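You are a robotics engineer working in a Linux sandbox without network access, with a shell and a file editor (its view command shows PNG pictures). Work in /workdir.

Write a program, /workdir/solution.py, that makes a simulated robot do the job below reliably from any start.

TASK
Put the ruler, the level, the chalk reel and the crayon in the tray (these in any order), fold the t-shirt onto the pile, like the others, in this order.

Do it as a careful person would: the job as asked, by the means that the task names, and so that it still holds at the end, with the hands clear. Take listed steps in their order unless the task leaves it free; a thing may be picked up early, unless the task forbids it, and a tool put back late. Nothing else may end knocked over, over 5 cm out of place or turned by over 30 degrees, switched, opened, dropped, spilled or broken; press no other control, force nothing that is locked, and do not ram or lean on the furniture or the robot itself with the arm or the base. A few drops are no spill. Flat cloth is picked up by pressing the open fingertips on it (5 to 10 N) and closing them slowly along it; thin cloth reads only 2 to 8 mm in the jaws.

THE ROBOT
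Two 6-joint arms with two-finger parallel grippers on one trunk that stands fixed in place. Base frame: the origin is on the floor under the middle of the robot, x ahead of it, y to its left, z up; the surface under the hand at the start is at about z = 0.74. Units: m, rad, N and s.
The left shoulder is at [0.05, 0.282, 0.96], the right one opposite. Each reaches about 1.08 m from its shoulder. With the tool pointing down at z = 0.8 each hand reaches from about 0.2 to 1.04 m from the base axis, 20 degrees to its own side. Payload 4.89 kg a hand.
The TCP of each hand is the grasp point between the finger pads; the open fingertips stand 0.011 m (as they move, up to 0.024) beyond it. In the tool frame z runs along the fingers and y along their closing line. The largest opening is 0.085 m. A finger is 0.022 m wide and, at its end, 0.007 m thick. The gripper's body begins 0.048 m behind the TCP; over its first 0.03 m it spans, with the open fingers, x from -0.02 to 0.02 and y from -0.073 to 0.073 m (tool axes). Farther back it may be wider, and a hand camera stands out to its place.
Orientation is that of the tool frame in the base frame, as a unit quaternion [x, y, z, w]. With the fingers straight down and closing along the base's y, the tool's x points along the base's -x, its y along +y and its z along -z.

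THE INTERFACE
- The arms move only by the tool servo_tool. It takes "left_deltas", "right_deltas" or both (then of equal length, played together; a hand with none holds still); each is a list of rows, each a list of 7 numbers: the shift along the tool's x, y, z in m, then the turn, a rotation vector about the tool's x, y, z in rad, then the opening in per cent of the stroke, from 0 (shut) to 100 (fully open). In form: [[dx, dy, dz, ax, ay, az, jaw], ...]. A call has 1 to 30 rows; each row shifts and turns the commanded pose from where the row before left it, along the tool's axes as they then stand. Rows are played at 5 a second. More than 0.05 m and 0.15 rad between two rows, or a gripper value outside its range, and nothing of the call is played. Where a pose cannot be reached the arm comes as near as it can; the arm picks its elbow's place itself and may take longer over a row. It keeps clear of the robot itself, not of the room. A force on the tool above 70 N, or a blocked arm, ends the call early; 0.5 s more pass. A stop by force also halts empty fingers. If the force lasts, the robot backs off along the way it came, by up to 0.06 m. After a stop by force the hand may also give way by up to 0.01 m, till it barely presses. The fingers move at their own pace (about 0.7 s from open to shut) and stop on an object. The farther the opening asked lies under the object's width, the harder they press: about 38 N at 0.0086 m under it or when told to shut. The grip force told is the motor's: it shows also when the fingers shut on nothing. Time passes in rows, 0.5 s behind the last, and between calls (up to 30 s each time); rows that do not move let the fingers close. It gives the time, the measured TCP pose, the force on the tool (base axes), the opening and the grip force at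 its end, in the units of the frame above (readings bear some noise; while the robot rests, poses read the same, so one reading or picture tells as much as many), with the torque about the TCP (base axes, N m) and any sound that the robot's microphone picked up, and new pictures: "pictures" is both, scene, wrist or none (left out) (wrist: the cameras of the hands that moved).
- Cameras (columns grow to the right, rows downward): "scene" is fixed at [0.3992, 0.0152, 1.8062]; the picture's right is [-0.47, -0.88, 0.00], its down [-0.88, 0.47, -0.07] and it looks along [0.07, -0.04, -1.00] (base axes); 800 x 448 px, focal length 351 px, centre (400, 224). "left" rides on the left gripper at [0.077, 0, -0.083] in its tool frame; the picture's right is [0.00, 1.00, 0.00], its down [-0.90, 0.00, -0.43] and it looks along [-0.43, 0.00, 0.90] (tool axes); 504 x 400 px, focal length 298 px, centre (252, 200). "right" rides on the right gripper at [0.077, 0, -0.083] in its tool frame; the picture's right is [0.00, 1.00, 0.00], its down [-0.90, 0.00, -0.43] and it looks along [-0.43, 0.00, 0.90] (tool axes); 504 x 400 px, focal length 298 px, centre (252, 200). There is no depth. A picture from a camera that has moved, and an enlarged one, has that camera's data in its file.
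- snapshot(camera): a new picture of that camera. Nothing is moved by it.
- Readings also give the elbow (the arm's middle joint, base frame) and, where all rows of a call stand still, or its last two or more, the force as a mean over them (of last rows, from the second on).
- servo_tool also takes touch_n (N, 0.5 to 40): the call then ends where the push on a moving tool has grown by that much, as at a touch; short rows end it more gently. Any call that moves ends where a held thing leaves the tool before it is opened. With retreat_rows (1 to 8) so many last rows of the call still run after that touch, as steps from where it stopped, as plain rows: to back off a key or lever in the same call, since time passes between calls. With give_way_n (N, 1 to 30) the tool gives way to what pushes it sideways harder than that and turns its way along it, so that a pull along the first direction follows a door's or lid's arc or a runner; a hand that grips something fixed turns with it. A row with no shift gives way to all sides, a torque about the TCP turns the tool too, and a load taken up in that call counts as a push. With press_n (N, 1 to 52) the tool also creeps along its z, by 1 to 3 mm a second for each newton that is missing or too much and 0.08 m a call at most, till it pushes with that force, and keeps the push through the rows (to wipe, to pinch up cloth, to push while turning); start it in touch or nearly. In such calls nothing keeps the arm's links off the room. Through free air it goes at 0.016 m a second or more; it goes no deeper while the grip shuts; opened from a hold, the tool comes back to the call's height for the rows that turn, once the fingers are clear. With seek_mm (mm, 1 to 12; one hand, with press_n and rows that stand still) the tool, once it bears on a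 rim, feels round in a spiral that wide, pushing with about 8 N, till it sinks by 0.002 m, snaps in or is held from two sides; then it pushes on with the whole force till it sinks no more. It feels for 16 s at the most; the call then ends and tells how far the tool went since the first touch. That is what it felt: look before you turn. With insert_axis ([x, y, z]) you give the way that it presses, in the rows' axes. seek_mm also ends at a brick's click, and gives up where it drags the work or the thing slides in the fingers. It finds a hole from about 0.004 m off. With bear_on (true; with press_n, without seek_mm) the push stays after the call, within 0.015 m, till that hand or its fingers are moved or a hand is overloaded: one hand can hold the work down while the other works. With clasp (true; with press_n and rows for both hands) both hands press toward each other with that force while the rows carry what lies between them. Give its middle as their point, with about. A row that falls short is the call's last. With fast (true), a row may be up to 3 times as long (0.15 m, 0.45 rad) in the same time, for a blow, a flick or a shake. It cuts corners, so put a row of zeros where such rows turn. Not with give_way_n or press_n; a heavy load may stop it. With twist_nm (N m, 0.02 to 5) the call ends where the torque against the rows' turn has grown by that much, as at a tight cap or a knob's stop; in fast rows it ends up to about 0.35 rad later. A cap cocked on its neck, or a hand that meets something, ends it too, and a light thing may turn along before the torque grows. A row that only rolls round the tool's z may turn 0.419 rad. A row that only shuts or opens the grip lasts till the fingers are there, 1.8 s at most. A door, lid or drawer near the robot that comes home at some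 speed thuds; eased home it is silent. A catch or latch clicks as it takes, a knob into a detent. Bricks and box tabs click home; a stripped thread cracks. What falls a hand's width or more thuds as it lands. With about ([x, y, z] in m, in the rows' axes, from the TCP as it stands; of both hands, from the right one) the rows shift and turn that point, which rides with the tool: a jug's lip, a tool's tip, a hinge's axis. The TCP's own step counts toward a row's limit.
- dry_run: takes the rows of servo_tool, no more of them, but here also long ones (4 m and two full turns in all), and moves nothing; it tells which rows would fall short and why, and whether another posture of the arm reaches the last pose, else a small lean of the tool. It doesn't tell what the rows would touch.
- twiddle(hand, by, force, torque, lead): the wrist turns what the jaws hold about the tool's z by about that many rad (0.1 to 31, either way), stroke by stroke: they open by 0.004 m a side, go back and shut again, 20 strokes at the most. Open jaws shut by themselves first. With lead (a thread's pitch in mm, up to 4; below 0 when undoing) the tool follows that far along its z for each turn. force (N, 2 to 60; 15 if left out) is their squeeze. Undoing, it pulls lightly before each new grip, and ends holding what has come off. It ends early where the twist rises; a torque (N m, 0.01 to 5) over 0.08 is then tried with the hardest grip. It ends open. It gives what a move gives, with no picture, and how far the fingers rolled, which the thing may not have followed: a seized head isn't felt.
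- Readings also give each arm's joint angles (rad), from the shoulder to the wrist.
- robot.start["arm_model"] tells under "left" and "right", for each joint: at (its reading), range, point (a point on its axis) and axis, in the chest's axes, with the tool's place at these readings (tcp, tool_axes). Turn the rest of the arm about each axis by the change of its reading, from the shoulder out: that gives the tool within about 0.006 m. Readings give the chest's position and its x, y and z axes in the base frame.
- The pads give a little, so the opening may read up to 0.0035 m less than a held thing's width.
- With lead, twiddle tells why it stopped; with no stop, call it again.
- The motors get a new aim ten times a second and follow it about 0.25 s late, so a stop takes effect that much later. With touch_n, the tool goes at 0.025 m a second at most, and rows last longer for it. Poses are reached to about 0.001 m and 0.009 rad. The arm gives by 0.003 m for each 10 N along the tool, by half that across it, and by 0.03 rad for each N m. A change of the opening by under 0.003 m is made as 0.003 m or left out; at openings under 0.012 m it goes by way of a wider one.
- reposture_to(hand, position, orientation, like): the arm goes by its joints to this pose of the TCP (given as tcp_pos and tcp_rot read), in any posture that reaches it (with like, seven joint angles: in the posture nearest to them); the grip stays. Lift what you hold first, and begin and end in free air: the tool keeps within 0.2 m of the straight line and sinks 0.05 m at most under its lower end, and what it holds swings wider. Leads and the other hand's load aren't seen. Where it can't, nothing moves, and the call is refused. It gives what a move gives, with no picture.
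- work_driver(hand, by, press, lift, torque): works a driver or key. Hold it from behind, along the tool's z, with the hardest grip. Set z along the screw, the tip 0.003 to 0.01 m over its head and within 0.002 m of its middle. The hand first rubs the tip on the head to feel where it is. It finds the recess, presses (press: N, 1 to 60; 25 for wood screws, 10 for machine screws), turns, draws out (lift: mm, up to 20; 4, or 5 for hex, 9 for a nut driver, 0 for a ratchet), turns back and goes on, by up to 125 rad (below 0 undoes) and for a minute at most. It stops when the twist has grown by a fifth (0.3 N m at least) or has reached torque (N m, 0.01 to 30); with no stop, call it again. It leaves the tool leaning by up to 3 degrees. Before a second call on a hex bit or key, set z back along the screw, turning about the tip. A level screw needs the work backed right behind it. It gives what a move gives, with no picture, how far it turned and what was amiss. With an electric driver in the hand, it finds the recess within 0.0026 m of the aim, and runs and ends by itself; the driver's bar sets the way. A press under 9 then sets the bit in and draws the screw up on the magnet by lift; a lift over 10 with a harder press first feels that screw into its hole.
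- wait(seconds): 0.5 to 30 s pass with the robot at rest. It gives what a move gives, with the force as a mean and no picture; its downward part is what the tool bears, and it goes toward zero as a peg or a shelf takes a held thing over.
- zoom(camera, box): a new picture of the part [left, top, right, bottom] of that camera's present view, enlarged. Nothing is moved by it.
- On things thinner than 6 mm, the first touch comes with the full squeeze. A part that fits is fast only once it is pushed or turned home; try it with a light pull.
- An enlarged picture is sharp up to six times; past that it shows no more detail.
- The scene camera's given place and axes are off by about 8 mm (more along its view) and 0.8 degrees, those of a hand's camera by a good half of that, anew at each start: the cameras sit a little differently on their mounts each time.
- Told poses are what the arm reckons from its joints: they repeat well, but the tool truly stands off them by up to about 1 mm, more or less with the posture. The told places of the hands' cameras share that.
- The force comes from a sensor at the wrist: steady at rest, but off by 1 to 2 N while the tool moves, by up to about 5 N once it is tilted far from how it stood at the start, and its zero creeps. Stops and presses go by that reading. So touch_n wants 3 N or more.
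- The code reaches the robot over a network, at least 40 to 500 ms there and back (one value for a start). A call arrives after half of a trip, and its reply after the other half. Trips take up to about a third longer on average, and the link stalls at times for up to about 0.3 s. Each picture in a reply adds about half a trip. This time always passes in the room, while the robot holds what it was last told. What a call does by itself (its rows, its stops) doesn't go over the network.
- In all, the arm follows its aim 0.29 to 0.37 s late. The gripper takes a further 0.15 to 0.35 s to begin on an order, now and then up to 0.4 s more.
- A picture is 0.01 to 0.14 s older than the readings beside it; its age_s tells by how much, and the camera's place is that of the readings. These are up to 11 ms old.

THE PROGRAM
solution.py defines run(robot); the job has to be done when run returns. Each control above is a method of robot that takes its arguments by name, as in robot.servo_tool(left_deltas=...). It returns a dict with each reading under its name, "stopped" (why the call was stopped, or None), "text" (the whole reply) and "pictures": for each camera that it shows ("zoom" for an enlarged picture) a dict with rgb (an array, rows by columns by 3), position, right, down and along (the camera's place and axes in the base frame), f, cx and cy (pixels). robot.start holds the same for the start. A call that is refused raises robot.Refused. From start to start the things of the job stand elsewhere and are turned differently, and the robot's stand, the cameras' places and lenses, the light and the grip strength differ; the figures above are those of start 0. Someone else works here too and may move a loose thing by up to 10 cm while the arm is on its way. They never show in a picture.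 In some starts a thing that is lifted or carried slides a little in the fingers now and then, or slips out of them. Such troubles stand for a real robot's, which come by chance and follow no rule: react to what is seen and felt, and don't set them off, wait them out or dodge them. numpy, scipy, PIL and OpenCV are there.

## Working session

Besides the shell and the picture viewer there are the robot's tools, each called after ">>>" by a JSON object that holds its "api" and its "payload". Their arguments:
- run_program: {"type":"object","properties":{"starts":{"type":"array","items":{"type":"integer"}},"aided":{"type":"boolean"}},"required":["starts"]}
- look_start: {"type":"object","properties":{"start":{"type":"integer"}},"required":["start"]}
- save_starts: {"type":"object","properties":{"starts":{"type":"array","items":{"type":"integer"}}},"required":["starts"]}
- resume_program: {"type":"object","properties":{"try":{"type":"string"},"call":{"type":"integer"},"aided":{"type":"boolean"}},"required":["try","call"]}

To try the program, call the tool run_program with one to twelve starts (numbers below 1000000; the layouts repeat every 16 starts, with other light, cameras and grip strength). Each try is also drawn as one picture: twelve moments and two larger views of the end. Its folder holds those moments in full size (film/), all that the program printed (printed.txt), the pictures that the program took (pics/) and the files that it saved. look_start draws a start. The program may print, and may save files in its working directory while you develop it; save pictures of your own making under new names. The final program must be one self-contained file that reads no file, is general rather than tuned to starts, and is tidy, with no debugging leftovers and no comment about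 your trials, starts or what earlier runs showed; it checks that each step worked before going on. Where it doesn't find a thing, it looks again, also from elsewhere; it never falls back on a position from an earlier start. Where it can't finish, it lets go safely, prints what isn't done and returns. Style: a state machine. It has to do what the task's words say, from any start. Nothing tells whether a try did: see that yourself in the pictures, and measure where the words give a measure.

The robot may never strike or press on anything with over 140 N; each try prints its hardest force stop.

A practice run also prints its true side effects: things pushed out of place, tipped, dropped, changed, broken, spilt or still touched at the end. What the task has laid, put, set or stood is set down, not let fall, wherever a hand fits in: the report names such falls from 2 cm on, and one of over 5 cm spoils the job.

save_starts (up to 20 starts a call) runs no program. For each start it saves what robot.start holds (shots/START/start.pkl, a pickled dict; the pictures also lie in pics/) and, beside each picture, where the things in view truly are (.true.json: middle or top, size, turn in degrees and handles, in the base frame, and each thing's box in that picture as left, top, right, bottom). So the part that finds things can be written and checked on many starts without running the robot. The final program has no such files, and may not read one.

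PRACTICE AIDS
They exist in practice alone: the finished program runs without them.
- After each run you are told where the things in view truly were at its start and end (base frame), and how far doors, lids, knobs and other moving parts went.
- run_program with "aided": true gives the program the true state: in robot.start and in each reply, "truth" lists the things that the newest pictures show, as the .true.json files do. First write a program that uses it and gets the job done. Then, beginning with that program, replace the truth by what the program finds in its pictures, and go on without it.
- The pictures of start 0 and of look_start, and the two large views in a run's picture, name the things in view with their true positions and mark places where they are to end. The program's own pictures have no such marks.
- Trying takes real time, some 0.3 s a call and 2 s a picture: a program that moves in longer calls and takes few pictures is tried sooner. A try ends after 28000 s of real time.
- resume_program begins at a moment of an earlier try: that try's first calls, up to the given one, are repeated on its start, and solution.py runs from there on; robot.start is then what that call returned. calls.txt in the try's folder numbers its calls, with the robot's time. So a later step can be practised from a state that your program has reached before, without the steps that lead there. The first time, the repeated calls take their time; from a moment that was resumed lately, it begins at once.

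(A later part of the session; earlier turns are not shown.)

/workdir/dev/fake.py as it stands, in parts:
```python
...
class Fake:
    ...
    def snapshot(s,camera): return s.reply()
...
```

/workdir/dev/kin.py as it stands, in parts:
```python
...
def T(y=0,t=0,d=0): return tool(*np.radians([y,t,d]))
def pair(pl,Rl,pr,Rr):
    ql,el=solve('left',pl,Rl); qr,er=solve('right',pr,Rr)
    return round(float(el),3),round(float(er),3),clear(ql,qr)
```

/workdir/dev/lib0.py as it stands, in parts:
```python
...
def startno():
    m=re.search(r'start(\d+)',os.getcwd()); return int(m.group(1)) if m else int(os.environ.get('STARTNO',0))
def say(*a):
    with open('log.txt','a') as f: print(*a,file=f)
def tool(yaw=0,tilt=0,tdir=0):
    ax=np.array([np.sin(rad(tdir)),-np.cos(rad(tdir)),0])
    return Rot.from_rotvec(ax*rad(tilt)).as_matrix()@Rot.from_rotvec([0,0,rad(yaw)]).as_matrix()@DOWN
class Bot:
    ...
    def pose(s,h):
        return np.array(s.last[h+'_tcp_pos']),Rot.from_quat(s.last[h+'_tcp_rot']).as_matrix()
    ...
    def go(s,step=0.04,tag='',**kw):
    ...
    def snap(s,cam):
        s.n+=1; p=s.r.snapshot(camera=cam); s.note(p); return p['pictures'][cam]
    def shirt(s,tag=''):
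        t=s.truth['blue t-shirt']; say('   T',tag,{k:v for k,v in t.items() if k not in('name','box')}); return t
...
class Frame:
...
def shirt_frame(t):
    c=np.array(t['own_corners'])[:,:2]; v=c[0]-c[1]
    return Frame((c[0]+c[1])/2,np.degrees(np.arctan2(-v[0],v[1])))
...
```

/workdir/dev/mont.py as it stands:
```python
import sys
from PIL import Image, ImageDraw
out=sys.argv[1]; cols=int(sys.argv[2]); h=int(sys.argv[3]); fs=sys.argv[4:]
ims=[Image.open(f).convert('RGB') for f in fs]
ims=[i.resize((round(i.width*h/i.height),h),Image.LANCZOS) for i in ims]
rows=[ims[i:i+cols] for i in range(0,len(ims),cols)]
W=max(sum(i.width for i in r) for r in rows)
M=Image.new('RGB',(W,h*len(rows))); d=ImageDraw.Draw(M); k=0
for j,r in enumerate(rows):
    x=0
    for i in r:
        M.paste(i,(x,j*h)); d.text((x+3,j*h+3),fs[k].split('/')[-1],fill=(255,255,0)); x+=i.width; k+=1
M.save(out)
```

```bash
cd /workdir; ls runs/006_start15 runs/006_start15/pics; cat runs/006_start15/calls.txt | cut -c1-150; cat runs/006_start15/log.txt | cut -c1-260; python3 dev/mont.py v/m.png 3 400 runs/006_start15/pics/*.png
```

```text
runs/006_start15:
calls.txt
film
film.png
log.txt
pics
printed.txt
solution.py

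runs/006_start15/pics:
000_left.json
000_left.png
000_right.json
000_right.png
000_scene.json
000_scene.png
012_right.json
012_right.png
018_right.json
018_right.png
019_left.json
019_left.png
021_right.json
021_right.png
024_right.json
024_right.png
029_right.json
029_right.png
034_right.json
034_right.png
037_right.json
037_right.png
040_left.json
040_left.png
042_left.json
042_left.png
044_left.json
044_left.png
048_right.json
048_right.png
051_right.json
051_right.png
1 3.5 s servo_tool
2 5.3 s servo_tool
3 12.7 s servo_tool
4 15.7 s servo_tool
5 20.3 s servo_tool
6 22.4 s servo_tool
7 25.6 s servo_tool
8 25.8 s snapshot
9 29.9 s servo_tool
10 31.6 s servo_tool
11 40.2 s servo_tool
12 40.4 s snapshot
13 40.6 s snapshot
14 44.3 s servo_tool
15 44.5 s snapshot
16 48.0 s servo_tool
17 48.2 s snapshot
18 51.7 s servo_tool
19 53.7 s servo_tool
20 57.3 s servo_tool
21 57.4 s snapshot
22 60.1 s servo_tool
23 61.9 s servo_tool
24 65.1 s servo_tool
25 65.2 s snapshot
26 68.7 s servo_tool
27 68.9 s snapshot
28 72.5 s servo_tool
29 72.7 s snapshot
30 74.4 s servo_tool
31 74.6 s snapshot
32 76.7 s servo_tool
33 76.8 s snapshot
34 79.8 s servo_tool
35 83.4 s servo_tool
36 83.6 s snapshot
37 86.9 s servo_tool
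38 87.0 s snapshot
   T  {'centre': [0.585, -0.319, 0.742], 'corners': [[0.205, -0.09, 0.742], [0.232, -0.587, 0.742], [0.778, -0.681, 0.742], [0.738, 0.061, 0.742]], 'top_z': 0.747, 'own_corners': [[0.205, -0.09, 0.742], [0.232, -0.587, 0.742], [0.786, -0.671, 0.741], [0.748, 0
[1 10s t=3.5] go   l:[0.546, -0.096, 0.768] F=[-0.6, -0.1, 1.5] o=0.0343 g=0.0 r:[0.57, -0.545, 0.767] F=[0.5, -0.5, 0.7] o=0.0343 g=0.0
[2 42s t=5.3] press  l:[0.546, -0.096, 0.766] F=[-1.7, 0.9, 7.7] o=0.0348 g=0.7 r:[0.57, -0.545, 0.765] F=[-1.0, 0.3, 7.0] o=0.0343 g=0.1
[3 195s t=12.7] pinch  l:[0.546, -0.096, 0.768] F=[1.0, 0.4, 6.1] o=0.0033 g=9.2 r:[0.571, -0.545, 0.766] F=[-0.6, -0.2, 7.5] o=0.004 g=7.6
[4 261s t=15.7] go   l:[0.727, -0.081, 1.09] F=[-0.7, -1.4, -1.2] o=0.0029 g=8.1 r:[0.753, -0.54, 1.09] F=[-0.1, 0.6, -0.4] o=0.0033 g=5.2
[5 340s t=20.3] go   l:[0.328, -0.104, 0.774] F=[0.3, -0.1, 1.7] o=0.0033 g=8.5 r:[0.353, -0.56, 0.774] F=[1.3, 0.3, 1.8] o=0.0033 g=5.9
[6 363s t=22.4] go   l:[0.328, -0.104, 0.854] F=[-0.6, -0.1, 0.1] o=0.024 g=0.0 r:[0.352, -0.56, 0.854] F=[0.2, -0.1, -0.6] o=0.0244 g=0.1
[7 366s t=25.6] go   l:[0.451, 0.299, 1.05] F=[-0.9, 0.1, -0.2] o=0.0851 g=0.2 r:[0.438, -0.327, 1.165] F=[0.3, -0.2, -1.1] o=0.0851 g=0.2
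   T half {'centre': [0.494, -0.323, 0.747], 'corners': [[0.335, -0.088, 0.745], [0.351, -0.578, 0.752], [0.64, -0.563, 0.742], [0.647, -0.071, 0.742]], 'top_z': 0.772, 'own_corners': [[0.647, -0.071, 0.742], [0.64, -0.563, 0.742], [0.559, -0.57, 0.741], [0.56
[9 378s t=29.9] go   l:[0.62, -0.176, 0.768] F=[-0.3, 0.0, 0.7] o=0.0552 g=0.1 r:[0.363, -0.188, 0.771] F=[0.5, -0.3, 0.5] o=0.0552 g=0.1
[10 406s t=31.6] press  l:[0.62, -0.176, 0.764] F=[-1.4, -0.2, 9.6] o=0.0561 g=2.1 r:[0.363, -0.188, 0.764] F=[-0.6, -0.9, 9.5] o=0.0557 g=1.4
[11 549s t=40.2] pinch  l:[0.621, -0.176, 0.77] F=[-0.9, 1.5, 9.9] o=0.0079 g=14.2 r:[0.364, -0.188, 0.768] F=[0.9, -2.2, 9.5] o=0.0068 g=16.6
[14 619s t=44.3] go   l:[0.624, -0.147, 1.268] F=[-4.3, -0.7, -0.6] o=0.0073 g=10.6 r:[0.36, -0.161, 1.27] F=[4.9, -0.1, -1.8] o=0.0064 g=15.8
[16 669s t=48.0] go   l:[0.637, -0.406, 1.035] F=[-6.4, -0.7, -0.7] o=0.0068 g=10.4 r:[0.371, -0.419, 1.034] F=[6.5, 0.3, -0.3] o=0.0064 g=16.1
[18 726s t=51.7] go   l:[0.624, -0.128, 0.783] F=[-4.1, 0.0, 1.2] o=0.0068 g=10.0 r:[0.356, -0.141, 0.784] F=[3.7, -1.1, 1.6] o=0.0064 g=16.5
[19 751s t=53.7] go   l:[0.625, -0.127, 0.862] F=[-0.4, 0.4, 0.0] o=0.0235 g=0.1 r:[0.354, -0.142, 0.864] F=[0.2, -0.3, -0.3] o=0.0231 g=0.0
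[20 759s t=57.3] go   l:[0.448, 0.298, 1.051] F=[-0.5, 0.7, -0.1] o=0.0851 g=0.1 r:[0.478, -0.273, 1.084] F=[0.0, 0.2, -0.1] o=0.0847 g=0.1
   T sides {'centre': [0.491, -0.25, 0.751], 'corners': [[0.322, -0.128, 0.758], [0.358, -0.384, 0.759], [0.667, -0.383, 0.754], [0.643, -0.102, 0.761]], 'top_z': 0.784, 'own_corners': [[0.649, -0.199, 0.742], [0.648, -0.272, 0.742], [0.557, -0.2, 0.741], [0.5
corners in G [[-0.007, 0.205], [0.015, -0.053], [0.324, -0.069], [0.315, 0.213]]
[22 766s t=60.1] go   r:[0.511, -0.358, 0.776] F=[-0.2, -0.2, 0.6] o=0.0548 g=0.0
[23 789s t=61.9] press  r:[0.512, -0.358, 0.768] F=[-1.7, -0.5, 7.6] o=0.0557 g=1.3
[24 851s t=65.1] pinch  r:[0.512, -0.358, 0.772] F=[-1.0, 2.2, 10.2] o=0.0099 g=28.4
[26 912s t=68.7] go   r:[0.375, -0.615, 0.852] F=[0.2, 0.7, -1.0] o=0.0097 g=27.3
[28 958s t=72.5] go   l:[0.479, -0.217, 0.951] F=[-0.1, -0.6, 0.7] o=0.0851 g=0.1
[30 989s t=74.4] go   r:[0.378, -0.714, 0.854] F=[-0.2, 1.0, -0.9] o=0.0097 g=28.1
[32 1028s t=76.7] go   r:[0.38, -0.867, 0.816] F=[-0.2, 5.0, 6.5] o=0.0099 g=28.9
[34 1065s t=79.8] go   r:[0.381, -0.867, 0.894] F=[-0.1, -0.2, -0.6] o=0.0235 g=0.0
[35 1072s t=83.4] go   l:[0.451, 0.3, 1.05] F=[-0.8, -0.2, 0.6] o=0.0851 g=0.0 r:[0.329, -0.765, 1.124] F=[0.3, -0.6, -0.7] o=0.0851 g=0.0
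   T end {'centre': [0.366, -0.744, 0.793], 'corners': [[0.23, -0.841, 0.804], [0.545, -0.806, 0.804], [0.522, -0.623, 0.786], [0.217, -0.591, 0.788]], 'top_z': 0.826, 'own_corners': [[0.498, -0.626, 0.781], [0.504, -0.785, 0.784], [0.419, -0.7, 0.786], [0.375
[37 1077s t=86.9] go   r:[0.385, -0.504, 0.865] F=[1.7, 0.0, 0.0] o=0.0851 g=0.1
```

View /workdir/v/m.png

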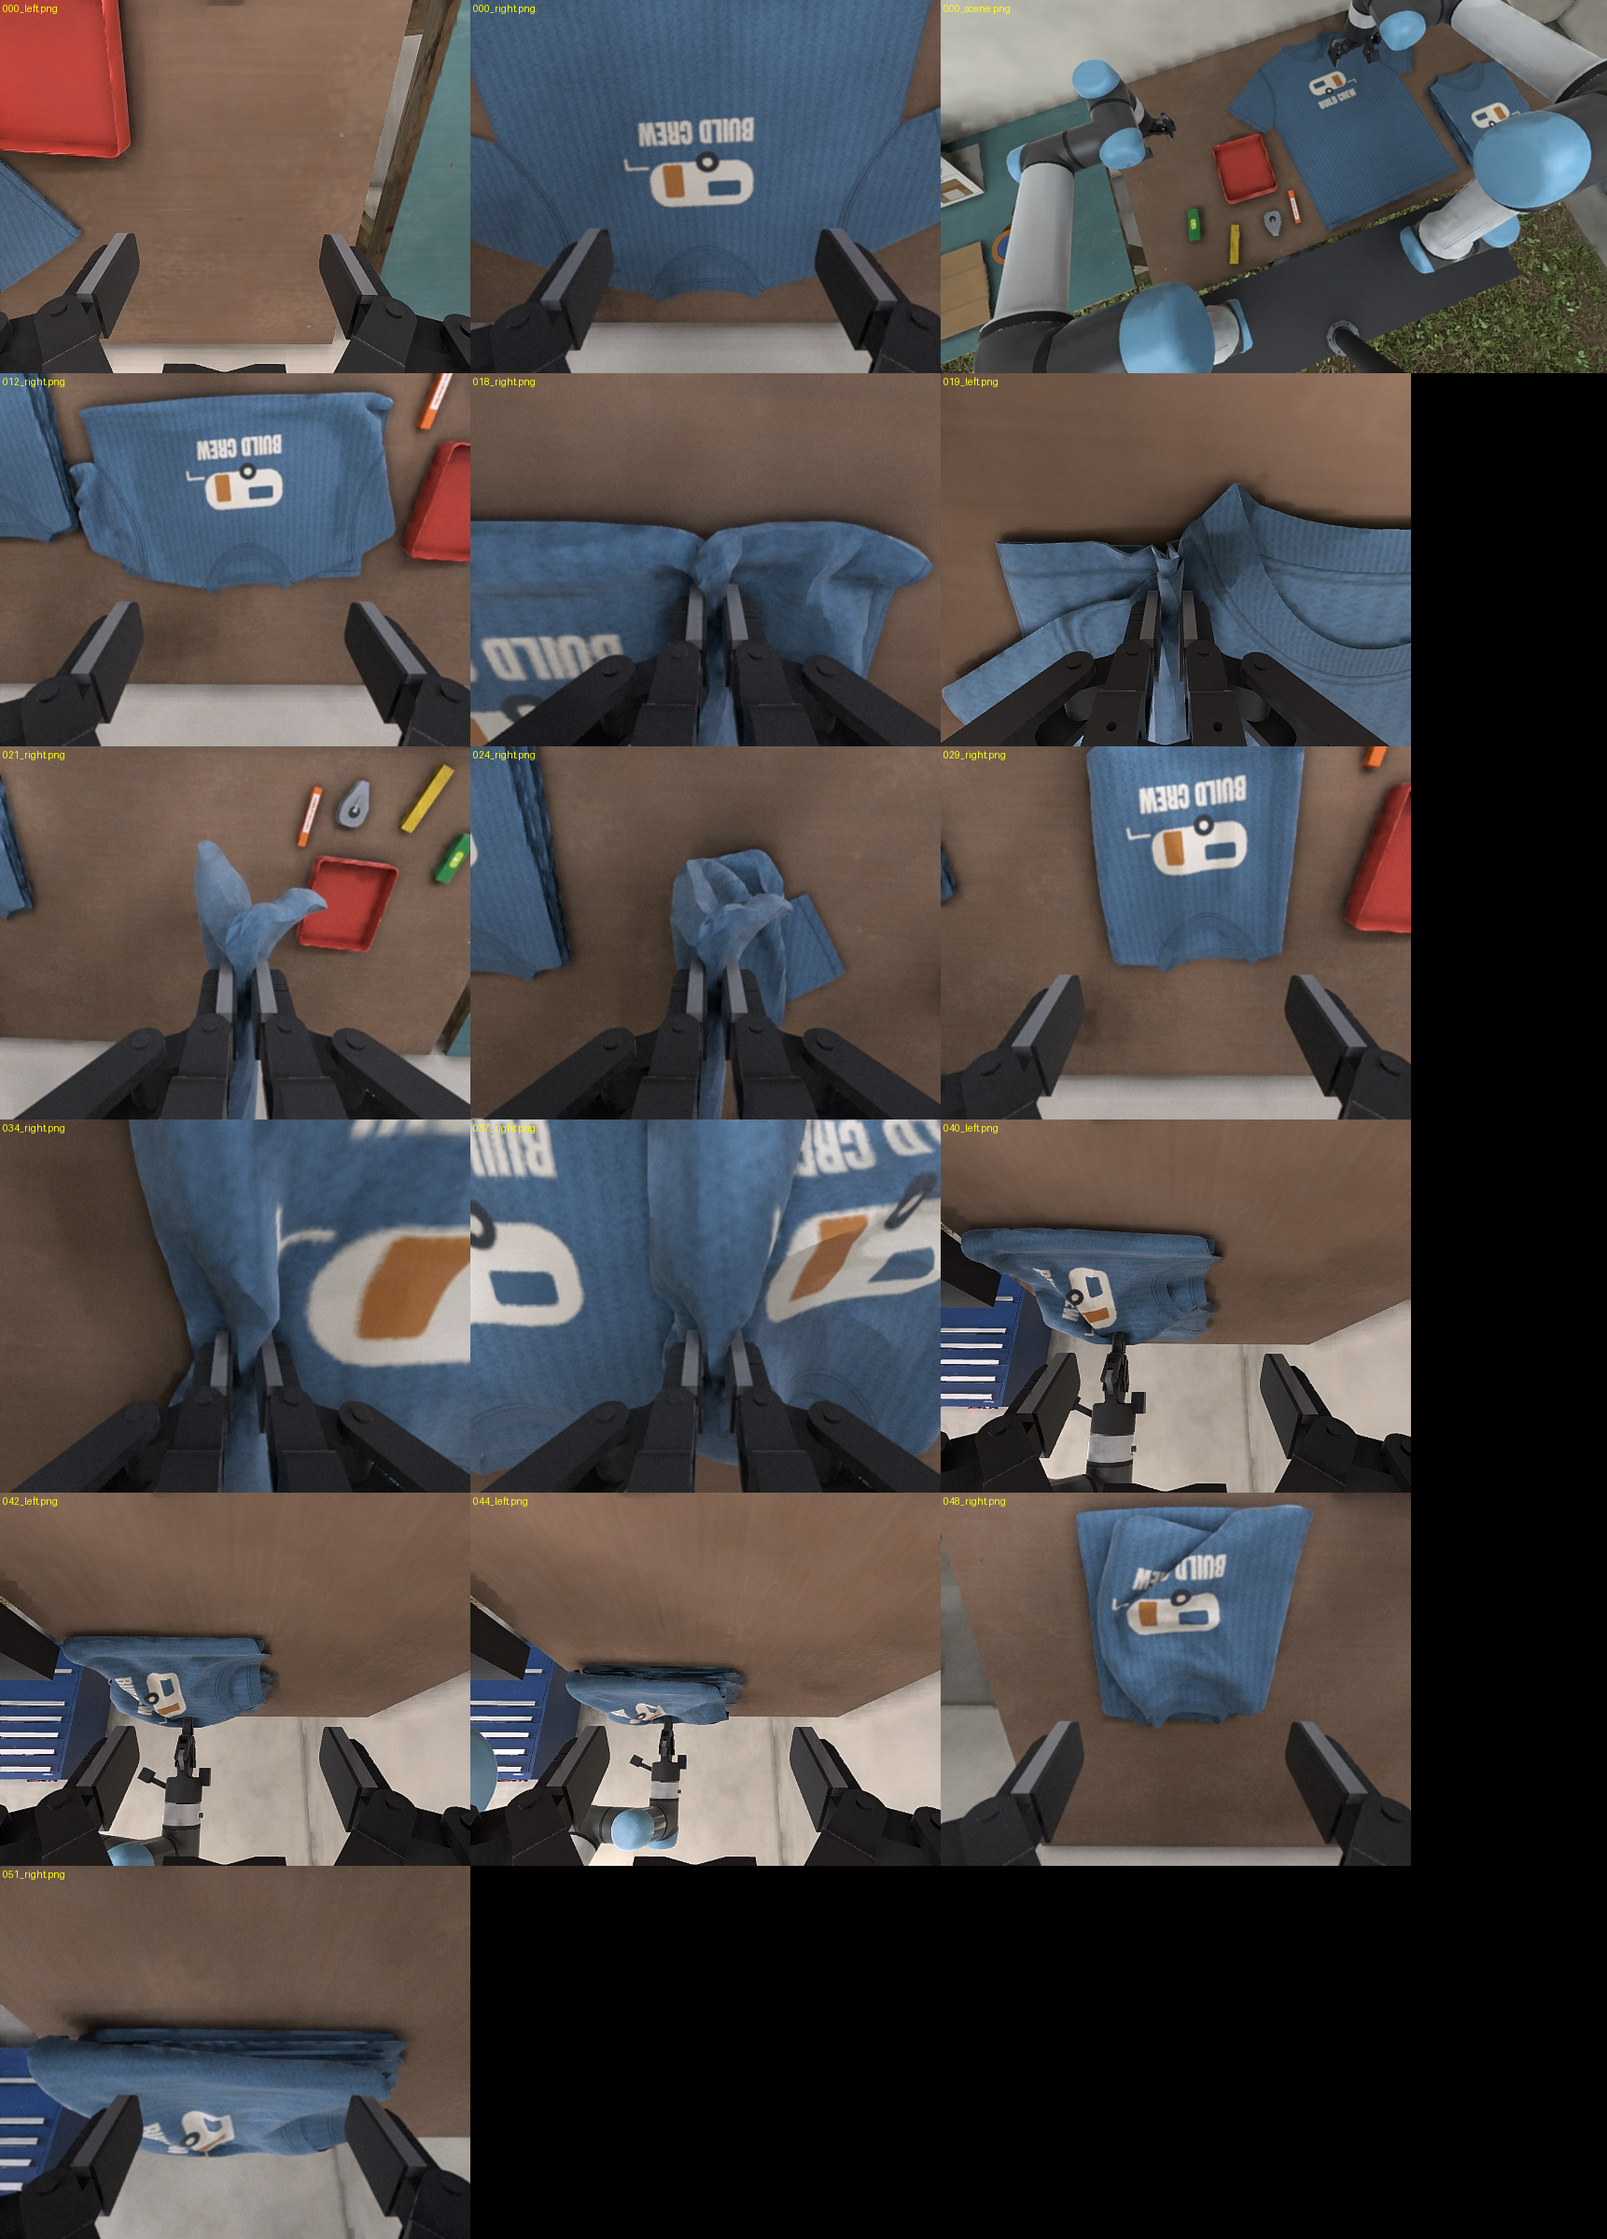

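View /workdir/start0/pics/000_scene.png

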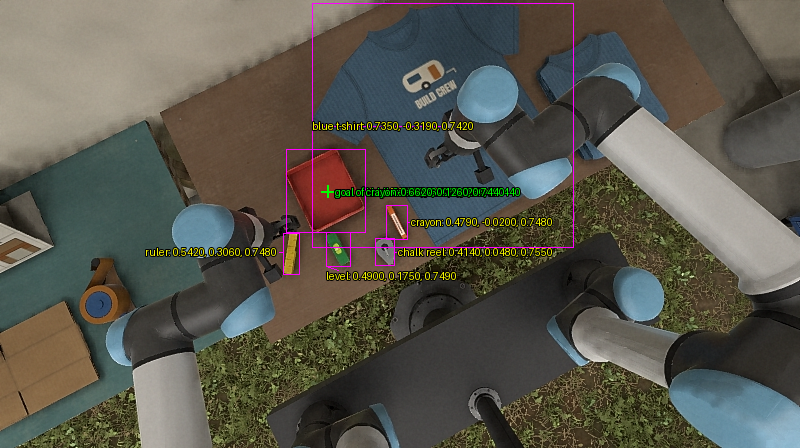

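```bash
cd /workdir; cat > dev/k5.py <<'E'
import sys; sys.path.insert(0,'dev')
from kin import *
def best(Lx,Rx,y,z,ly,ry):
    out=[]
    for lt in (0,10,20,30,40):
      for ld in (-90,-70):
        for rt,rd in ((0,0),(15,180),(15,-90),(25,-135),(20,0)):
            el,er,c=pair([Lx,y,z],T(ly,lt,ld),[Rx,y,z],T(ry,rt,rd))
            if el<1e-3 and er<1e-3: out.append((c,lt,ld,rt,rd))
    return max(out) if out else None
for x0 in (0.21,0.26,0.31,0.36):
    print('near edge',x0)
    for y in (-0.3,-0.4,-0.45,-0.5,-0.55,-0.6):
        print('  ',y,'Lfar',best(x0+0.31,x0+0.05,y,0.83,-180,0),' Lnear',best(x0+0.05,x0+0.31,y,0.83,0,180),best(x0+0.05,x0+0.31,y,0.83,0,0))
E
timeout 550 python3 dev/k5.py
```

```text
near edge 0.21
   -0.3 Lfar ((0.182, 'grip', 'grip'), 40, -90, 0, 0)  Lnear None ((0.064, 'cam', 'sh'), 40, -90, 25, -135)
   -0.4 Lfar ((0.182, 'grip', 'grip'), 40, -90, 0, 0)  Lnear ((0.038, 'cam', 'sh'), 40, -90, 15, -90) ((0.04, 'cam', 'sh'), 40, -90, 25, -135)
   -0.45 Lfar ((0.174, 'elb', 'up'), 40, -90, 0, 0)  Lnear ((0.037, 'cam', 'base'), 40, -90, 25, -135) ((0.037, 'cam', 'base'), 40, -90, 25, -135)
   -0.5 Lfar ((0.174, 'w2', 'sh'), 40, -90, 0, 0)  Lnear ((0.022, 'w2', 'sh'), 40, -90, 25, -135) ((0.022, 'w2', 'sh'), 40, -90, 25, -135)
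   -0.55 Lfar None  Lnear ((0.016, 'w2', 'sh'), 40, -90, 25, -135) ((0.016, 'w2', 'sh'), 40, -90, 25, -135)
   -0.6 Lfar None  Lnear ((0.024, 'w2', 'sh'), 40, -90, 25, -135) ((0.024, 'w2', 'sh'), 40, -90, 25, -135)
near edge 0.26
   -0.3 Lfar ((0.182, 'grip', 'grip'), 40, -90, 0, 0)  Lnear None ((0.109, 'cam', 'sh'), 40, -90, 25, -135)
   -0.4 Lfar ((0.182, 'grip', 'grip'), 40, -90, 0, 0)  Lnear ((0.084, 'cam', 'sh'), 40, -90, 15, -90) ((0.087, 'cam', 'sh'), 40, -90, 25, -135)
   -0.45 Lfar ((0.182, 'grip', 'grip'), 40, -90, 0, 0)  Lnear ((0.086, 'cam', 'base'), 40, -90, 25, -135) ((0.086, 'cam', 'base'), 40, -90, 25, -135)
   -0.5 Lfar ((0.16, 'w2', 'w2'), 40, -70, 0, 0)  Lnear ((0.071, 'w2', 'sh'), 40, -90, 25, -135) ((0.071, 'w2', 'sh'), 40, -90, 25, -135)
   -0.55 Lfar None  Lnear ((0.062, 'w2', 'up'), 40, -90, 25, -135) ((0.062, 'w2', 'up'), 40, -90, 25, -135)
   -0.6 Lfar None  Lnear ((0.064, 'w2', 'up'), 40, -90, 25, -135) ((0.064, 'w2', 'up'), 40, -90, 25, -135)
near edge 0.31
   -0.3 Lfar ((0.196, 'grip', 'grip'), 40, -90, 20, 0)  Lnear None ((0.145, 'w2', 'cam'), 40, -90, 25, -135)
   -0.4 Lfar ((0.182, 'grip', 'grip'), 40, -90, 0, 0)  Lnear ((0.123, 'cam', 'sh'), 40, -90, 15, 180) ((0.135, 'cam', 'sh'), 40, -90, 25, -135)
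   -0.45 Lfar ((0.182, 'grip', 'grip'), 40, -90, 0, 0)  Lnear ((0.124, 'w2', 'up'), 40, -90, 25, -135) ((0.124, 'w2', 'up'), 40, -90, 25, -135)
   -0.5 Lfar None  Lnear ((0.111, 'w3', 'w2'), 40, -90, 15, -90) ((0.111, 'w3', 'w2'), 40, -90, 15, -90)
   -0.55 Lfar None  Lnear ((0.101, 'w2', 'up'), 40, -90, 15, -90) ((0.101, 'w2', 'up'), 40, -90, 15, -90)
   -0.6 Lfar None  Lnear None None
near edge 0.36
   -0.3 Lfar ((0.196, 'grip', 'grip'), 40, -90, 20, 0)  Lnear None ((0.168, 'grip', 'cam'), 40, -70, 25, -135)
   -0.4 Lfar ((0.196, 'grip', 'grip'), 40, -90, 20, 0)  Lnear ((0.165, 'cam', 'up'), 40, -90, 15, 180) ((0.15, 'w2', 'cam'), 40, -90, 15, 180)
   -0.45 Lfar None  Lnear ((0.148, 'w2', 'up'), 40, -90, 25, -135) ((0.147, 'w2', 'up'), 40, -90, 15, 180)
   -0.5 Lfar None  Lnear ((0.133, 'w3', 'w2'), 40, -90, 0, 0) ((0.133, 'w2', 'up'), 40, -90, 25, -135)
   -0.55 Lfar None  Lnear ((0.128, 'w2', 'up'), 40, -90, 0, 0) ((0.125, 'w2', 'up'), 40, -90, 25, -135)
   -0.6 Lfar None  Lnear None None
```

```bash
cd /workdir; python3 - <<'E'
import json,numpy as np
for s in range(16):
    T={}
    for c in('scene','left','right'):
        for t in json.load(open(f'shots/{s}/pics/000_{c}.true.json'))['things']:
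            if 'centre' in t: T[t['name']]=t
    sh=T['blue t-shirt']; c=np.array(sh['own_corners'])[:2,:2].mean(0)
    tr=T['tray']; a=np.radians(tr['yaw']); R=np.array([[np.cos(a),-np.sin(a)],[np.sin(a),np.cos(a)]])
    cs=np.array([[1,1],[1,-1],[-1,-1],[-1,1]])*[0.085,0.1]@R.T+tr['centre'][:2]
    print(s,np.round(c,3),'tray',tr['centre'][:2],tr['yaw'],'ymin',round(cs[:,1].min(),3),'rel',round(cs[:,1].min()-c[1],3),'x',np.round([cs[:,0].min()-c[0],cs[:,0].max()-c[0]],2))
E
```

```text
0 [ 0.368 -0.338] tray [0.662, 0.126] -91.0 ymin 0.039 rel 0.378 x [0.19 0.4 ]
1 [ 0.268 -0.238] tray [0.554, 0.23] -78.0 ymin 0.126 rel 0.365 x [0.17 0.4 ]
2 [ 0.218 -0.338] tray [0.504, 0.078] -87.0 ymin -0.012 rel 0.326 x [0.18 0.39]
3 [ 0.268 -0.289] tray [0.545, 0.158] -102.0 ymin 0.054 rel 0.343 x [0.16 0.39]
4 [ 0.318 -0.238] tray [0.616, 0.193] -93.0 ymin 0.103 rel 0.341 x [0.19 0.4 ]
5 [ 0.268 -0.238] tray [0.54, 0.182] -97.0 ymin 0.085 rel 0.324 x [0.16 0.38]
6 [ 0.218 -0.238] tray [0.567, 0.231] -89.0 ymin 0.144 rel 0.383 x [0.25 0.45]
7 [ 0.268 -0.188] tray [0.564, 0.32] -109.0 ymin 0.207 rel 0.396 x [0.17 0.42]
8 [ 0.318 -0.238] tray [0.619, 0.248] -104.0 ymin 0.141 rel 0.38 x [0.18 0.42]
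9 [ 0.218 -0.338] tray [0.517, 0.151] -64.0 ymin 0.031 rel 0.369 x [0.17 0.43]
10 [ 0.218 -0.289] tray [0.52, 0.218] -84.0 ymin 0.123 rel 0.412 x [0.19 0.41]
11 [ 0.218 -0.388] tray [0.532, 0.102] -89.0 ymin 0.015 rel 0.404 x [0.21 0.41]
12 [ 0.218 -0.238] tray [0.535, 0.246] -104.0 ymin 0.139 rel 0.378 x [0.2  0.43]
13 [ 0.318 -0.338] tray [0.605, 0.157] -70.0 ymin 0.043 rel 0.381 x [0.16 0.41]
14 [ 0.268 -0.388] tray [0.515, 0.053] -85.0 ymin -0.04 rel 0.348 x [0.14 0.35]
15 [ 0.218 -0.338] tray [0.495, 0.086] -94.0 ymin -0.006 rel 0.333 x [0.17 0.38]
```

```bash
cd /workdir; cat > dev/e5.py <<'E'
def run(robot):
    b=Bot(robot); F=shirt_frame(b.shirt()); n=startno()
    if n in (11,2,9):
        yaw={11:0,2:180,9:90}[n]
        b.go(left=([0.45,0.35,1.05],tool(-90),100),right=([0.45,-0.42,1.0],tool(yaw/2),0))
        if yaw==180: b.go(right=([0.45,-0.42,1.0],tool(170),0)); yaw=170
        for z in (0.83,1.03):
          for y in (-0.42,-0.33,-0.52):
            for t in (0,15,30):
                b.go(right=([0.42,y,z],tool(yaw,t,180),0))
                b.go(right=([0.18,y,z],tool(yaw,t,180),0),step=0.02)
                say('RES',yaw,z,y,t,np.round(b.pose('right')[0],3),np.round(b.last['right_joint angles'],2))
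        return
    Pf=Frame(F.o+[0.176,-0.4255],1.0)
    def look(tag):
        b.go(right=(Pf(-0.08,-0.05,0.42),tool(0),100)); p=b.r.snapshot(camera='right')
        say('PILE',tag,[(t['name'],t['centre'],t['yaw']) for t in p['truth'] if t['name'].startswith('folded')])
    look('start')
    z=-0.008
    b.go(right=[(Pf(0,0.163,0.10),tool(90),100),(Pf(0,0.163,z),tool(90),100)])
    b.go(right=(Pf(0,0.154-0.12,z),tool(90),100),step=0.02); b.snap('right')
    b.go(right=[(Pf(0,0.05,z),None,100),(Pf(0,0.05,0.12),None,100)]); look('pushed')
    b.go(right=[(Pf(0.02,-0.12-0.175,0.10),tool(90),100),(Pf(0.02,-0.12-0.175,z),tool(90),100)])
    b.go(right=(Pf(0.02,-0.154,z),tool(90),100),step=0.03)
    b.go(right=[(Pf(0.02,-0.17,z),None,100),(Pf(0.02,-0.17,0.12),None,100)]); look('back')
E
cat dev/lib0.py dev/e5.py > solution.py; STARTNO=4 python3 dev/fake.py 4
```

```text
start 4
 time 26 calls 9
```

>>> {"api": "run_program", "payload": {"starts": [11,2,9,4], "aided": true}}

```text
start 11: the program ran to its end; ended at 91 s after 37 calls; force stops 0; side effects: none; picture: runs/007_start11/film.png
truly, at the start (base frame, m): ruler middle [0.383, 0.271, 0.748], turned -114.0 degrees; tray top [0.532, 0.102, 0.744], turned 91.0 degrees; level middle [0.29, 0.077, 0.749], turned 10.0 degrees; chalk reel middle [0.248, 0.0, 0.755], turned -7.0 degrees; crayon middle [0.318, -0.094, 0.748], turned -15.0 degrees; blue t-shirt middle [0.585, -0.369, 0.742], its own corners (two of the hem, then the upper outer ends) [[0.205, -0.14, 0.742], [0.232, -0.637, 0.742], [0.786, -0.721, 0.741], [0.748, 0.002, 0.742]], the middle of its top edge [0.898, -0.352, 0.742], 100% lying open; tray middle [0.532, 0.102, 0.76], turned -89.0 degrees
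truly, at the end (base frame, m): ruler middle [0.383, 0.271, 0.748], turned -114.0 degrees; tray top [0.532, 0.102, 0.744], turned 91.0 degrees; level middle [0.29, 0.077, 0.749], turned 10.0 degrees; chalk reel middle [0.248, 0.0, 0.755], turned -7.0 degrees; crayon middle [0.318, -0.094, 0.748], turned -15.0 degrees; blue t-shirt middle [0.585, -0.369, 0.742], its own corners (two of the hem, then the upper outer ends) [[0.205, -0.14, 0.742], [0.232, -0.637, 0.742], [0.786, -0.721, 0.741], [0.748, 0.002, 0.742]], the middle of its top edge [0.898, -0.352, 0.742], 100% lying open; tray middle [0.532, 0.102, 0.76], turned -89.0 degrees; folded blue t-shirt middle [0.394, -0.814, 0.769], turned -89.0 degrees

start 2: the program ran to its end; ended at 50 s after 38 calls; force stops 0; side effects: none; picture: runs/007_start2/film.png
truly, at the start (base frame, m): ruler middle [0.289, 0.176, 0.752], turned -32.0 degrees; tray top [0.504, 0.078, 0.744], turned 93.0 degrees; level middle [0.316, 0.071, 0.749], turned 5.0 degrees; chalk reel middle [0.259, -0.038, 0.755], turned 20.0 degrees; crayon middle [0.368, 0.333, 0.748], turned -54.0 degrees; blue t-shirt middle [0.585, -0.319, 0.742], its own corners (two of the hem, then the upper outer ends) [[0.205, -0.09, 0.742], [0.231, -0.587, 0.742], [0.786, -0.671, 0.741], [0.748, 0.052, 0.742]], the middle of its top edge [0.898, -0.303, 0.742], 100% lying open; tray middle [0.504, 0.078, 0.76], turned -87.0 degrees
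truly, at the end (base frame, m): ruler middle [0.289, 0.176, 0.752], turned -32.0 degrees; tray top [0.504, 0.078, 0.744], turned 93.0 degrees; level middle [0.316, 0.071, 0.749], turned 5.0 degrees; chalk reel middle [0.259, -0.038, 0.755], turned 20.0 degrees; crayon middle [0.368, 0.333, 0.748], turned -54.0 degrees; blue t-shirt middle [0.585, -0.319, 0.742], its own corners (two of the hem, then the upper outer ends) [[0.205, -0.09, 0.742], [0.231, -0.587, 0.742], [0.786, -0.671, 0.741], [0.748, 0.052, 0.742]], the middle of its top edge [0.898, -0.303, 0.742], 100% lying open; tray middle [0.504, 0.078, 0.76], turned -87.0 degrees

start 9: the program ran to its end; ended at 95 s after 37 calls; force stops 0; side effects: none; picture: runs/007_start9/film.png
truly, at the start (base frame, m): ruler middle [0.307, 0.184, 0.752], turned -16.0 degrees; tray top [0.517, 0.151, 0.744], turned 116.0 degrees; level middle [0.339, 0.333, 0.749], turned -94.0 degrees; chalk reel middle [0.32, 0.093, 0.755], turned -161.0 degrees; crayon middle [0.272, -0.033, 0.748], turned 38.0 degrees; blue t-shirt middle [0.585, -0.319, 0.742], its own corners (two of the hem, then the upper outer ends) [[0.205, -0.09, 0.742], [0.232, -0.587, 0.742], [0.786, -0.671, 0.741], [0.748, 0.052, 0.742]], the middle of its top edge [0.898, -0.302, 0.742], 100% lying open; tray middle [0.517, 0.151, 0.76], turned -64.0 degrees
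truly, at the end (base frame, m): ruler middle [0.307, 0.184, 0.752], turned -16.0 degrees; tray top [0.517, 0.151, 0.744], turned 116.0 degrees; level middle [0.339, 0.333, 0.749], turned -94.0 degrees; chalk reel middle [0.32, 0.093, 0.755], turned -161.0 degrees; crayon middle [0.272, -0.033, 0.748], turned 38.0 degrees; blue t-shirt middle [0.585, -0.319, 0.742], its own corners (two of the hem, then the upper outer ends) [[0.205, -0.09, 0.742], [0.232, -0.587, 0.742], [0.786, -0.671, 0.741], [0.748, 0.052, 0.742]], the middle of its top edge [0.898, -0.302, 0.742], 100% lying open; tray middle [0.517, 0.151, 0.76], turned -64.0 degrees; folded blue t-shirt middle [0.394, -0.764, 0.769], turned -89.0 degrees; folded blue t-shirt middle [0.411, -0.759, 0.749], turned -91.0 degrees

start 4: the program ran to its end; ended at 29 s after 13 calls; force stops 0; side effects: none; picture: runs/007_start4/film.png
truly, at the start (base frame, m): ruler middle [0.396, 0.22, 0.752], turned 6.0 degrees; tray top [0.616, 0.193, 0.744], turned 87.0 degrees; level middle [0.426, 0.161, 0.749], turned 3.0 degrees; chalk reel middle [0.443, 0.088, 0.755], turned 12.0 degrees; crayon middle [0.399, 0.352, 0.748], turned -19.0 degrees; blue t-shirt middle [0.685, -0.219, 0.742], its own corners (two of the hem, then the upper outer ends) [[0.305, 0.01, 0.742], [0.331, -0.487, 0.742], [0.886, -0.571, 0.741], [0.848, 0.152, 0.742]], the middle of its top edge [0.998, -0.203, 0.742], 100% lying open; tray middle [0.616, 0.193, 0.76], turned -93.0 degrees
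truly, at the end (base frame, m): ruler middle [0.396, 0.22, 0.752], turned 6.0 degrees; tray top [0.616, 0.193, 0.744], turned 87.0 degrees; level middle [0.426, 0.161, 0.749], turned 3.0 degrees; chalk reel middle [0.443, 0.088, 0.755], turned 12.0 degrees; crayon middle [0.399, 0.352, 0.748], turned -19.0 degrees; blue t-shirt middle [0.685, -0.219, 0.742], its own corners (two of the hem, then the upper outer ends) [[0.305, 0.01, 0.742], [0.331, -0.487, 0.742], [0.886, -0.571, 0.741], [0.848, 0.152, 0.742]], the middle of its top edge [0.998, -0.203, 0.742], 100% lying open; tray middle [0.616, 0.193, 0.76], turned -93.0 degrees; folded blue t-shirt middle [0.491, -0.664, 0.769], turned -87.0 degrees; folded blue t-shirt middle [0.507, -0.664, 0.749], turned -89.0 degrees
```

```bash
cd /workdir; for s in 11 2 9; do grep RES runs/007_start$s/log.txt; done; grep SHORT runs/007_start11/log.txt | head -3;  grep SHORT runs/007_start2/log.txt | head -3; cut -c1-220 runs/007_start4/log.txt | tail -n +2; python3 dev/mont.py v/m.png 4 300 runs/007_start4/pics/0[0-9][1-9]*.png runs/007_start4/pics/010*.png
```

```text
RES 0 0.83 -0.42 0 [ 0.305 -0.419  0.83 ] [-0.58 -0.42  0.    2.77  2.36  1.57 -0.58]
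RES 0 0.83 -0.42 15 [ 0.227 -0.42   0.83 ] [-0.63 -0.56  0.    2.78  2.    1.72 -0.61]
RES 0 0.83 -0.42 30 [ 0.185 -0.42   0.829] [-0.58 -0.42  0.    2.74  1.87  1.85 -0.51]
RES 0 0.83 -0.33 0 [ 0.289 -0.33   0.83 ] [-0.21 -0.42  0.    2.77  2.35  1.57 -0.21]
RES 0 0.83 -0.33 15 [ 0.236 -0.331  0.829] [-0.2  -0.43  0.    2.72  2.04  1.62 -0.19]
RES 0 0.83 -0.33 30 [ 0.198 -0.33   0.83 ] [-0.17 -0.3   0.    2.66  1.84  1.66 -0.15]
RES 0 0.83 -0.52 0 [ 0.285 -0.52   0.829] [-1.   -0.41  0.    2.77  2.36  1.57 -1.  ]
RES 0 0.83 -0.52 15 [ 0.214 -0.521  0.829] [-1.03 -0.47  0.    2.77  2.17  1.79 -1.02]
RES 0 0.83 -0.52 30 [ 0.18 -0.52  0.83] [-0.93 -0.31  0.    2.73  2.08  1.98 -0.86]
RES 0 1.03 -0.42 0 [ 0.272 -0.42   1.03 ] [-0.69 -0.88  0.    2.34  1.47  1.57 -0.69]
RES 0 1.03 -0.42 15 [ 0.207 -0.419  1.029] [-0.7  -0.88  0.    2.32  1.24  1.73 -0.68]
RES 0 1.03 -0.42 30 [ 0.18  -0.419  1.029] [-0.58 -0.72  0.    2.28  1.11  1.85 -0.52]
RES 0 1.03 -0.33 0 [ 0.194 -0.331  1.029] [-0.39 -1.12  0.    2.37  1.25  1.57 -0.39]
RES 0 1.03 -0.33 15 [ 0.181 -0.329  1.029] [-0.25 -0.89  0.    2.31  1.16  1.64 -0.25]
RES 0 1.03 -0.33 30 [ 0.18  -0.33   1.029] [-0.19 -0.66  0.    2.25  1.08  1.66 -0.16]
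RES 0 1.03 -0.52 0 [ 0.184 -0.52   1.029] [-1.68 -1.13  0.    2.37  1.23  1.57 -1.68]
RES 0 1.03 -0.52 15 [ 0.18  -0.52   1.029] [-1.2  -0.89  0.    2.34  1.36  1.81 -1.19]
RES 0 1.03 -0.52 30 [ 0.18 -0.52  1.03] [-0.94 -0.66  0.    2.29  1.3   1.98 -0.86]
RES 170 0.83 -0.42 0 [ 0.442 -0.415  0.984] [-0.34 -0.25  0.    2.2   1.96  1.58 -3.06]
RES 170 0.83 -0.42 15 [ 0.432 -0.412  0.969] [-0.33 -0.24  0.    2.23  1.96  1.6  -3.06]
RES 170 0.83 -0.42 30 [ 0.425 -0.41   0.954] [-0.32 -0.21  0.    2.24  1.95  1.62 -3.06]
RES 170 0.83 -0.33 0 [ 0.394 -0.355  0.876] [-0.19 -0.17  0.    2.46  2.26  1.6  -3.06]
RES 170 0.83 -0.33 15 [ 0.384 -0.328  0.829] [-0.1   0.05  0.    2.37  2.16  1.61 -3.06]
RES 170 0.83 -0.33 30 [ 0.291 -0.328  0.829] [-0.12 -0.01  0.    2.44  1.91  1.63 -3.06]
RES 170 0.83 -0.52 0 [ 0.292 -0.333  0.83 ] [-0.13 -0.03  0.    2.45  1.92  1.64 -3.06]
RES 170 0.83 -0.52 15 [ 0.296 -0.34   0.83 ] [-0.15 -0.03  0.    2.45  1.94  1.65 -3.06]
RES 170 0.83 -0.52 30 [ 0.298 -0.346  0.83 ] [-0.16 -0.02  0.    2.45  1.93  1.67 -3.06]
RES 170 1.03 -0.42 0 [ 0.298 -0.349  0.847] [-0.16 -0.1   0.    2.45  1.9   1.68 -3.06]
RES 170 1.03 -0.42 15 [ 0.304 -0.353  0.87 ] [-0.17 -0.15  0.    2.42  1.84  1.68 -3.05]
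RES 170 1.03 -0.42 30 [ 0.305 -0.358  0.886] [-0.18 -0.18  0.    2.38  1.77  1.69 -3.06]
RES 170 1.03 -0.33 0 [ 0.349 -0.336  0.98 ] [-0.13 -0.39  0.    2.27  1.73  1.62 -3.06]
RES 170 1.03 -0.33 15 [ 0.384 -0.328  1.03 ] [-0.11 -0.25  0.    2.03  1.52  1.6  -3.06]
RES 170 1.03 -0.33 30 [ 0.29  -0.328  1.03 ] [-0.12 -0.32  0.    2.08  1.24  1.64 -3.06]
RES 170 1.03 -0.52 0 [ 0.291 -0.333  1.03 ] [-0.13 -0.33  0.    2.09  1.25  1.64 -3.06]
RES 170 1.03 -0.52 15 [ 0.295 -0.34   1.03 ] [-0.14 -0.33  0.    2.09  1.26  1.66 -3.07]
RES 170 1.03 -0.52 30 [ 0.296 -0.346  1.03 ] [-0.16 -0.33  0.    2.09  1.27  1.67 -3.06]
RES 90 0.83 -0.42 0 [ 0.304 -0.42   0.83 ] [-0.58 -0.43  0.    2.78  2.35  1.57 -2.15]
RES 90 0.83 -0.42 15 [ 0.23  -0.419  0.828] [-0.62 -0.54  0.    2.77  2.02  1.71 -2.17]
RES 90 0.83 -0.42 30 [ 0.182 -0.421  0.83 ] [-0.59 -0.43  0.    2.74  1.86  1.85 -2.09]
RES 90 0.83 -0.33 0 [ 0.291 -0.33   0.829] [-0.2  -0.4   0.    2.77  2.38  1.57 -1.77]
RES 90 0.83 -0.33 15 [ 0.208 -0.33   0.828] [-0.22 -0.57  0.    2.77  1.95  1.62 -1.78]
RES 90 0.83 -0.33 30 [ 0.18  -0.331  0.83 ] [-0.2  -0.38  0.    2.7   1.8   1.66 -1.74]
RES 90 0.83 -0.52 0 [ 0.283 -0.519  0.83 ] [-1.   -0.42  0.    2.77  2.35  1.57 -2.57]
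RES 90 0.83 -0.52 15 [ 0.213 -0.52   0.83 ] [-1.03 -0.48  0.    2.78  2.15  1.79 -2.58]
RES 90 0.83 -0.52 30 [ 0.18  -0.519  0.831] [-0.93 -0.32  0.    2.73  2.07  1.98 -2.43]
RES 90 1.03 -0.42 0 [ 0.27 -0.42  1.03] [-0.69 -0.88  0.    2.35  1.46  1.57 -2.27]
RES 90 1.03 -0.42 15 [ 0.205 -0.419  1.032] [-0.69 -0.87  0.    2.31  1.23  1.74 -2.24]
RES 90 1.03 -0.42 30 [ 0.18  -0.419  1.03 ] [-0.59 -0.72  0.    2.28  1.11  1.85 -2.09]
RES 90 1.03 -0.33 0 [ 0.193 -0.329  1.029] [-0.38 -1.12  0.    2.37  1.25  1.57 -1.95]
RES 90 1.03 -0.33 15 [ 0.181 -0.331  1.03 ] [-0.26 -0.88  0.    2.3   1.17  1.64 -1.82]
RES 90 1.03 -0.33 30 [ 0.18  -0.329  1.029] [-0.19 -0.66  0.    2.25  1.08  1.66 -1.73]
RES 90 1.03 -0.52 0 [ 0.204 -0.52   1.029] [-1.5  -1.05  0.    2.37  1.32  1.57 -3.07]
RES 90 1.03 -0.52 15 [ 0.179 -0.52   1.03 ] [-1.21 -0.89  0.    2.34  1.35  1.81 -2.77]
RES 90 1.03 -0.52 30 [ 0.179 -0.519  1.031] [-0.93 -0.66  0.    2.29  1.29  1.98 -2.43]
   SHORT 0.125 : [[1.0, 0.0, 0.0001], [0.0, 1.0, -0.0001], [-0.0001, 0.0001, 1.0]]
   SHORT 0.047 : [[1.0, -0.0001, 0.0001], [0.0001, 1.0, -0.0001], [-0.0001, 0.0001, 1.0]]
   SHORT 0.109 : [[1.0, -0.0001, 0.0], [0.0001, 1.0, 0.0], [0.0, 0.0, 1.0]]
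   SHORT 0.162 : [[1.0, 0.0, 0.0], [0.0, 1.0, 0.0], [0.0, 0.0, 1.0]]
   SHORT 0.304 : [[1.0, 0.0, 0.0001], [0.0, 1.0, 0.0], [-0.0001, 0.0, 1.0]]
   SHORT 0.146 : [[1.0, 0.0, -0.0001], [0.0, 1.0, 0.0], [0.0001, 0.0, 1.0]]
[1 5s t=4.2] go   r:[0.414, -0.715, 1.184] F=[0.7, 0.0, -0.5] o=0.0853 g=0.0
PILE start [('folded blue t-shirt', [0.494, -0.664, 0.769], -89.0), ('folded blue t-shirt', [0.511, -0.659, 0.749], -91.0)]
[2 11s t=8.7] go   r:[0.492, -0.502, 0.756] F=[0.4, 0.0, 0.4] o=0.0853 g=0.0
[3 16s t=11.0] go   r:[0.493, -0.63, 0.756] F=[0.7, 2.0, 1.4] o=0.0853 g=0.4
[5 20s t=13.4] go   r:[0.493, -0.613, 0.884] F=[0.2, -0.1, -0.6] o=0.0853 g=0.1
[6 24s t=16.7] go   r:[0.415, -0.716, 1.184] F=[0.4, 0.2, -0.3] o=0.0853 g=0.1
PILE pushed [('folded blue t-shirt', [0.495, -0.788, 0.769], -88.0), ('folded blue t-shirt', [0.513, -0.784, 0.749], -91.0)]
[7 29s t=21.0] go   r:[0.518, -0.959, 0.756] F=[0.3, -0.3, 0.4] o=0.0853 g=0.1
[8 31s t=23.0] go   r:[0.515, -0.817, 0.756] F=[-0.1, -1.9, 0.1] o=0.0853 g=0.0
[9 34s t=24.9] go   r:[0.517, -0.834, 0.883] F=[0.2, 0.3, -0.6] o=0.0853 g=0.0
[10 37s t=28.3] go   r:[0.414, -0.714, 1.185] F=[0.1, -0.1, 0.0] o=0.0853 g=0.1
PILE back [('folded blue t-shirt', [0.491, -0.664, 0.769], -87.0), ('folded blue t-shirt', [0.507, -0.664, 0.749], -89.0)]
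```

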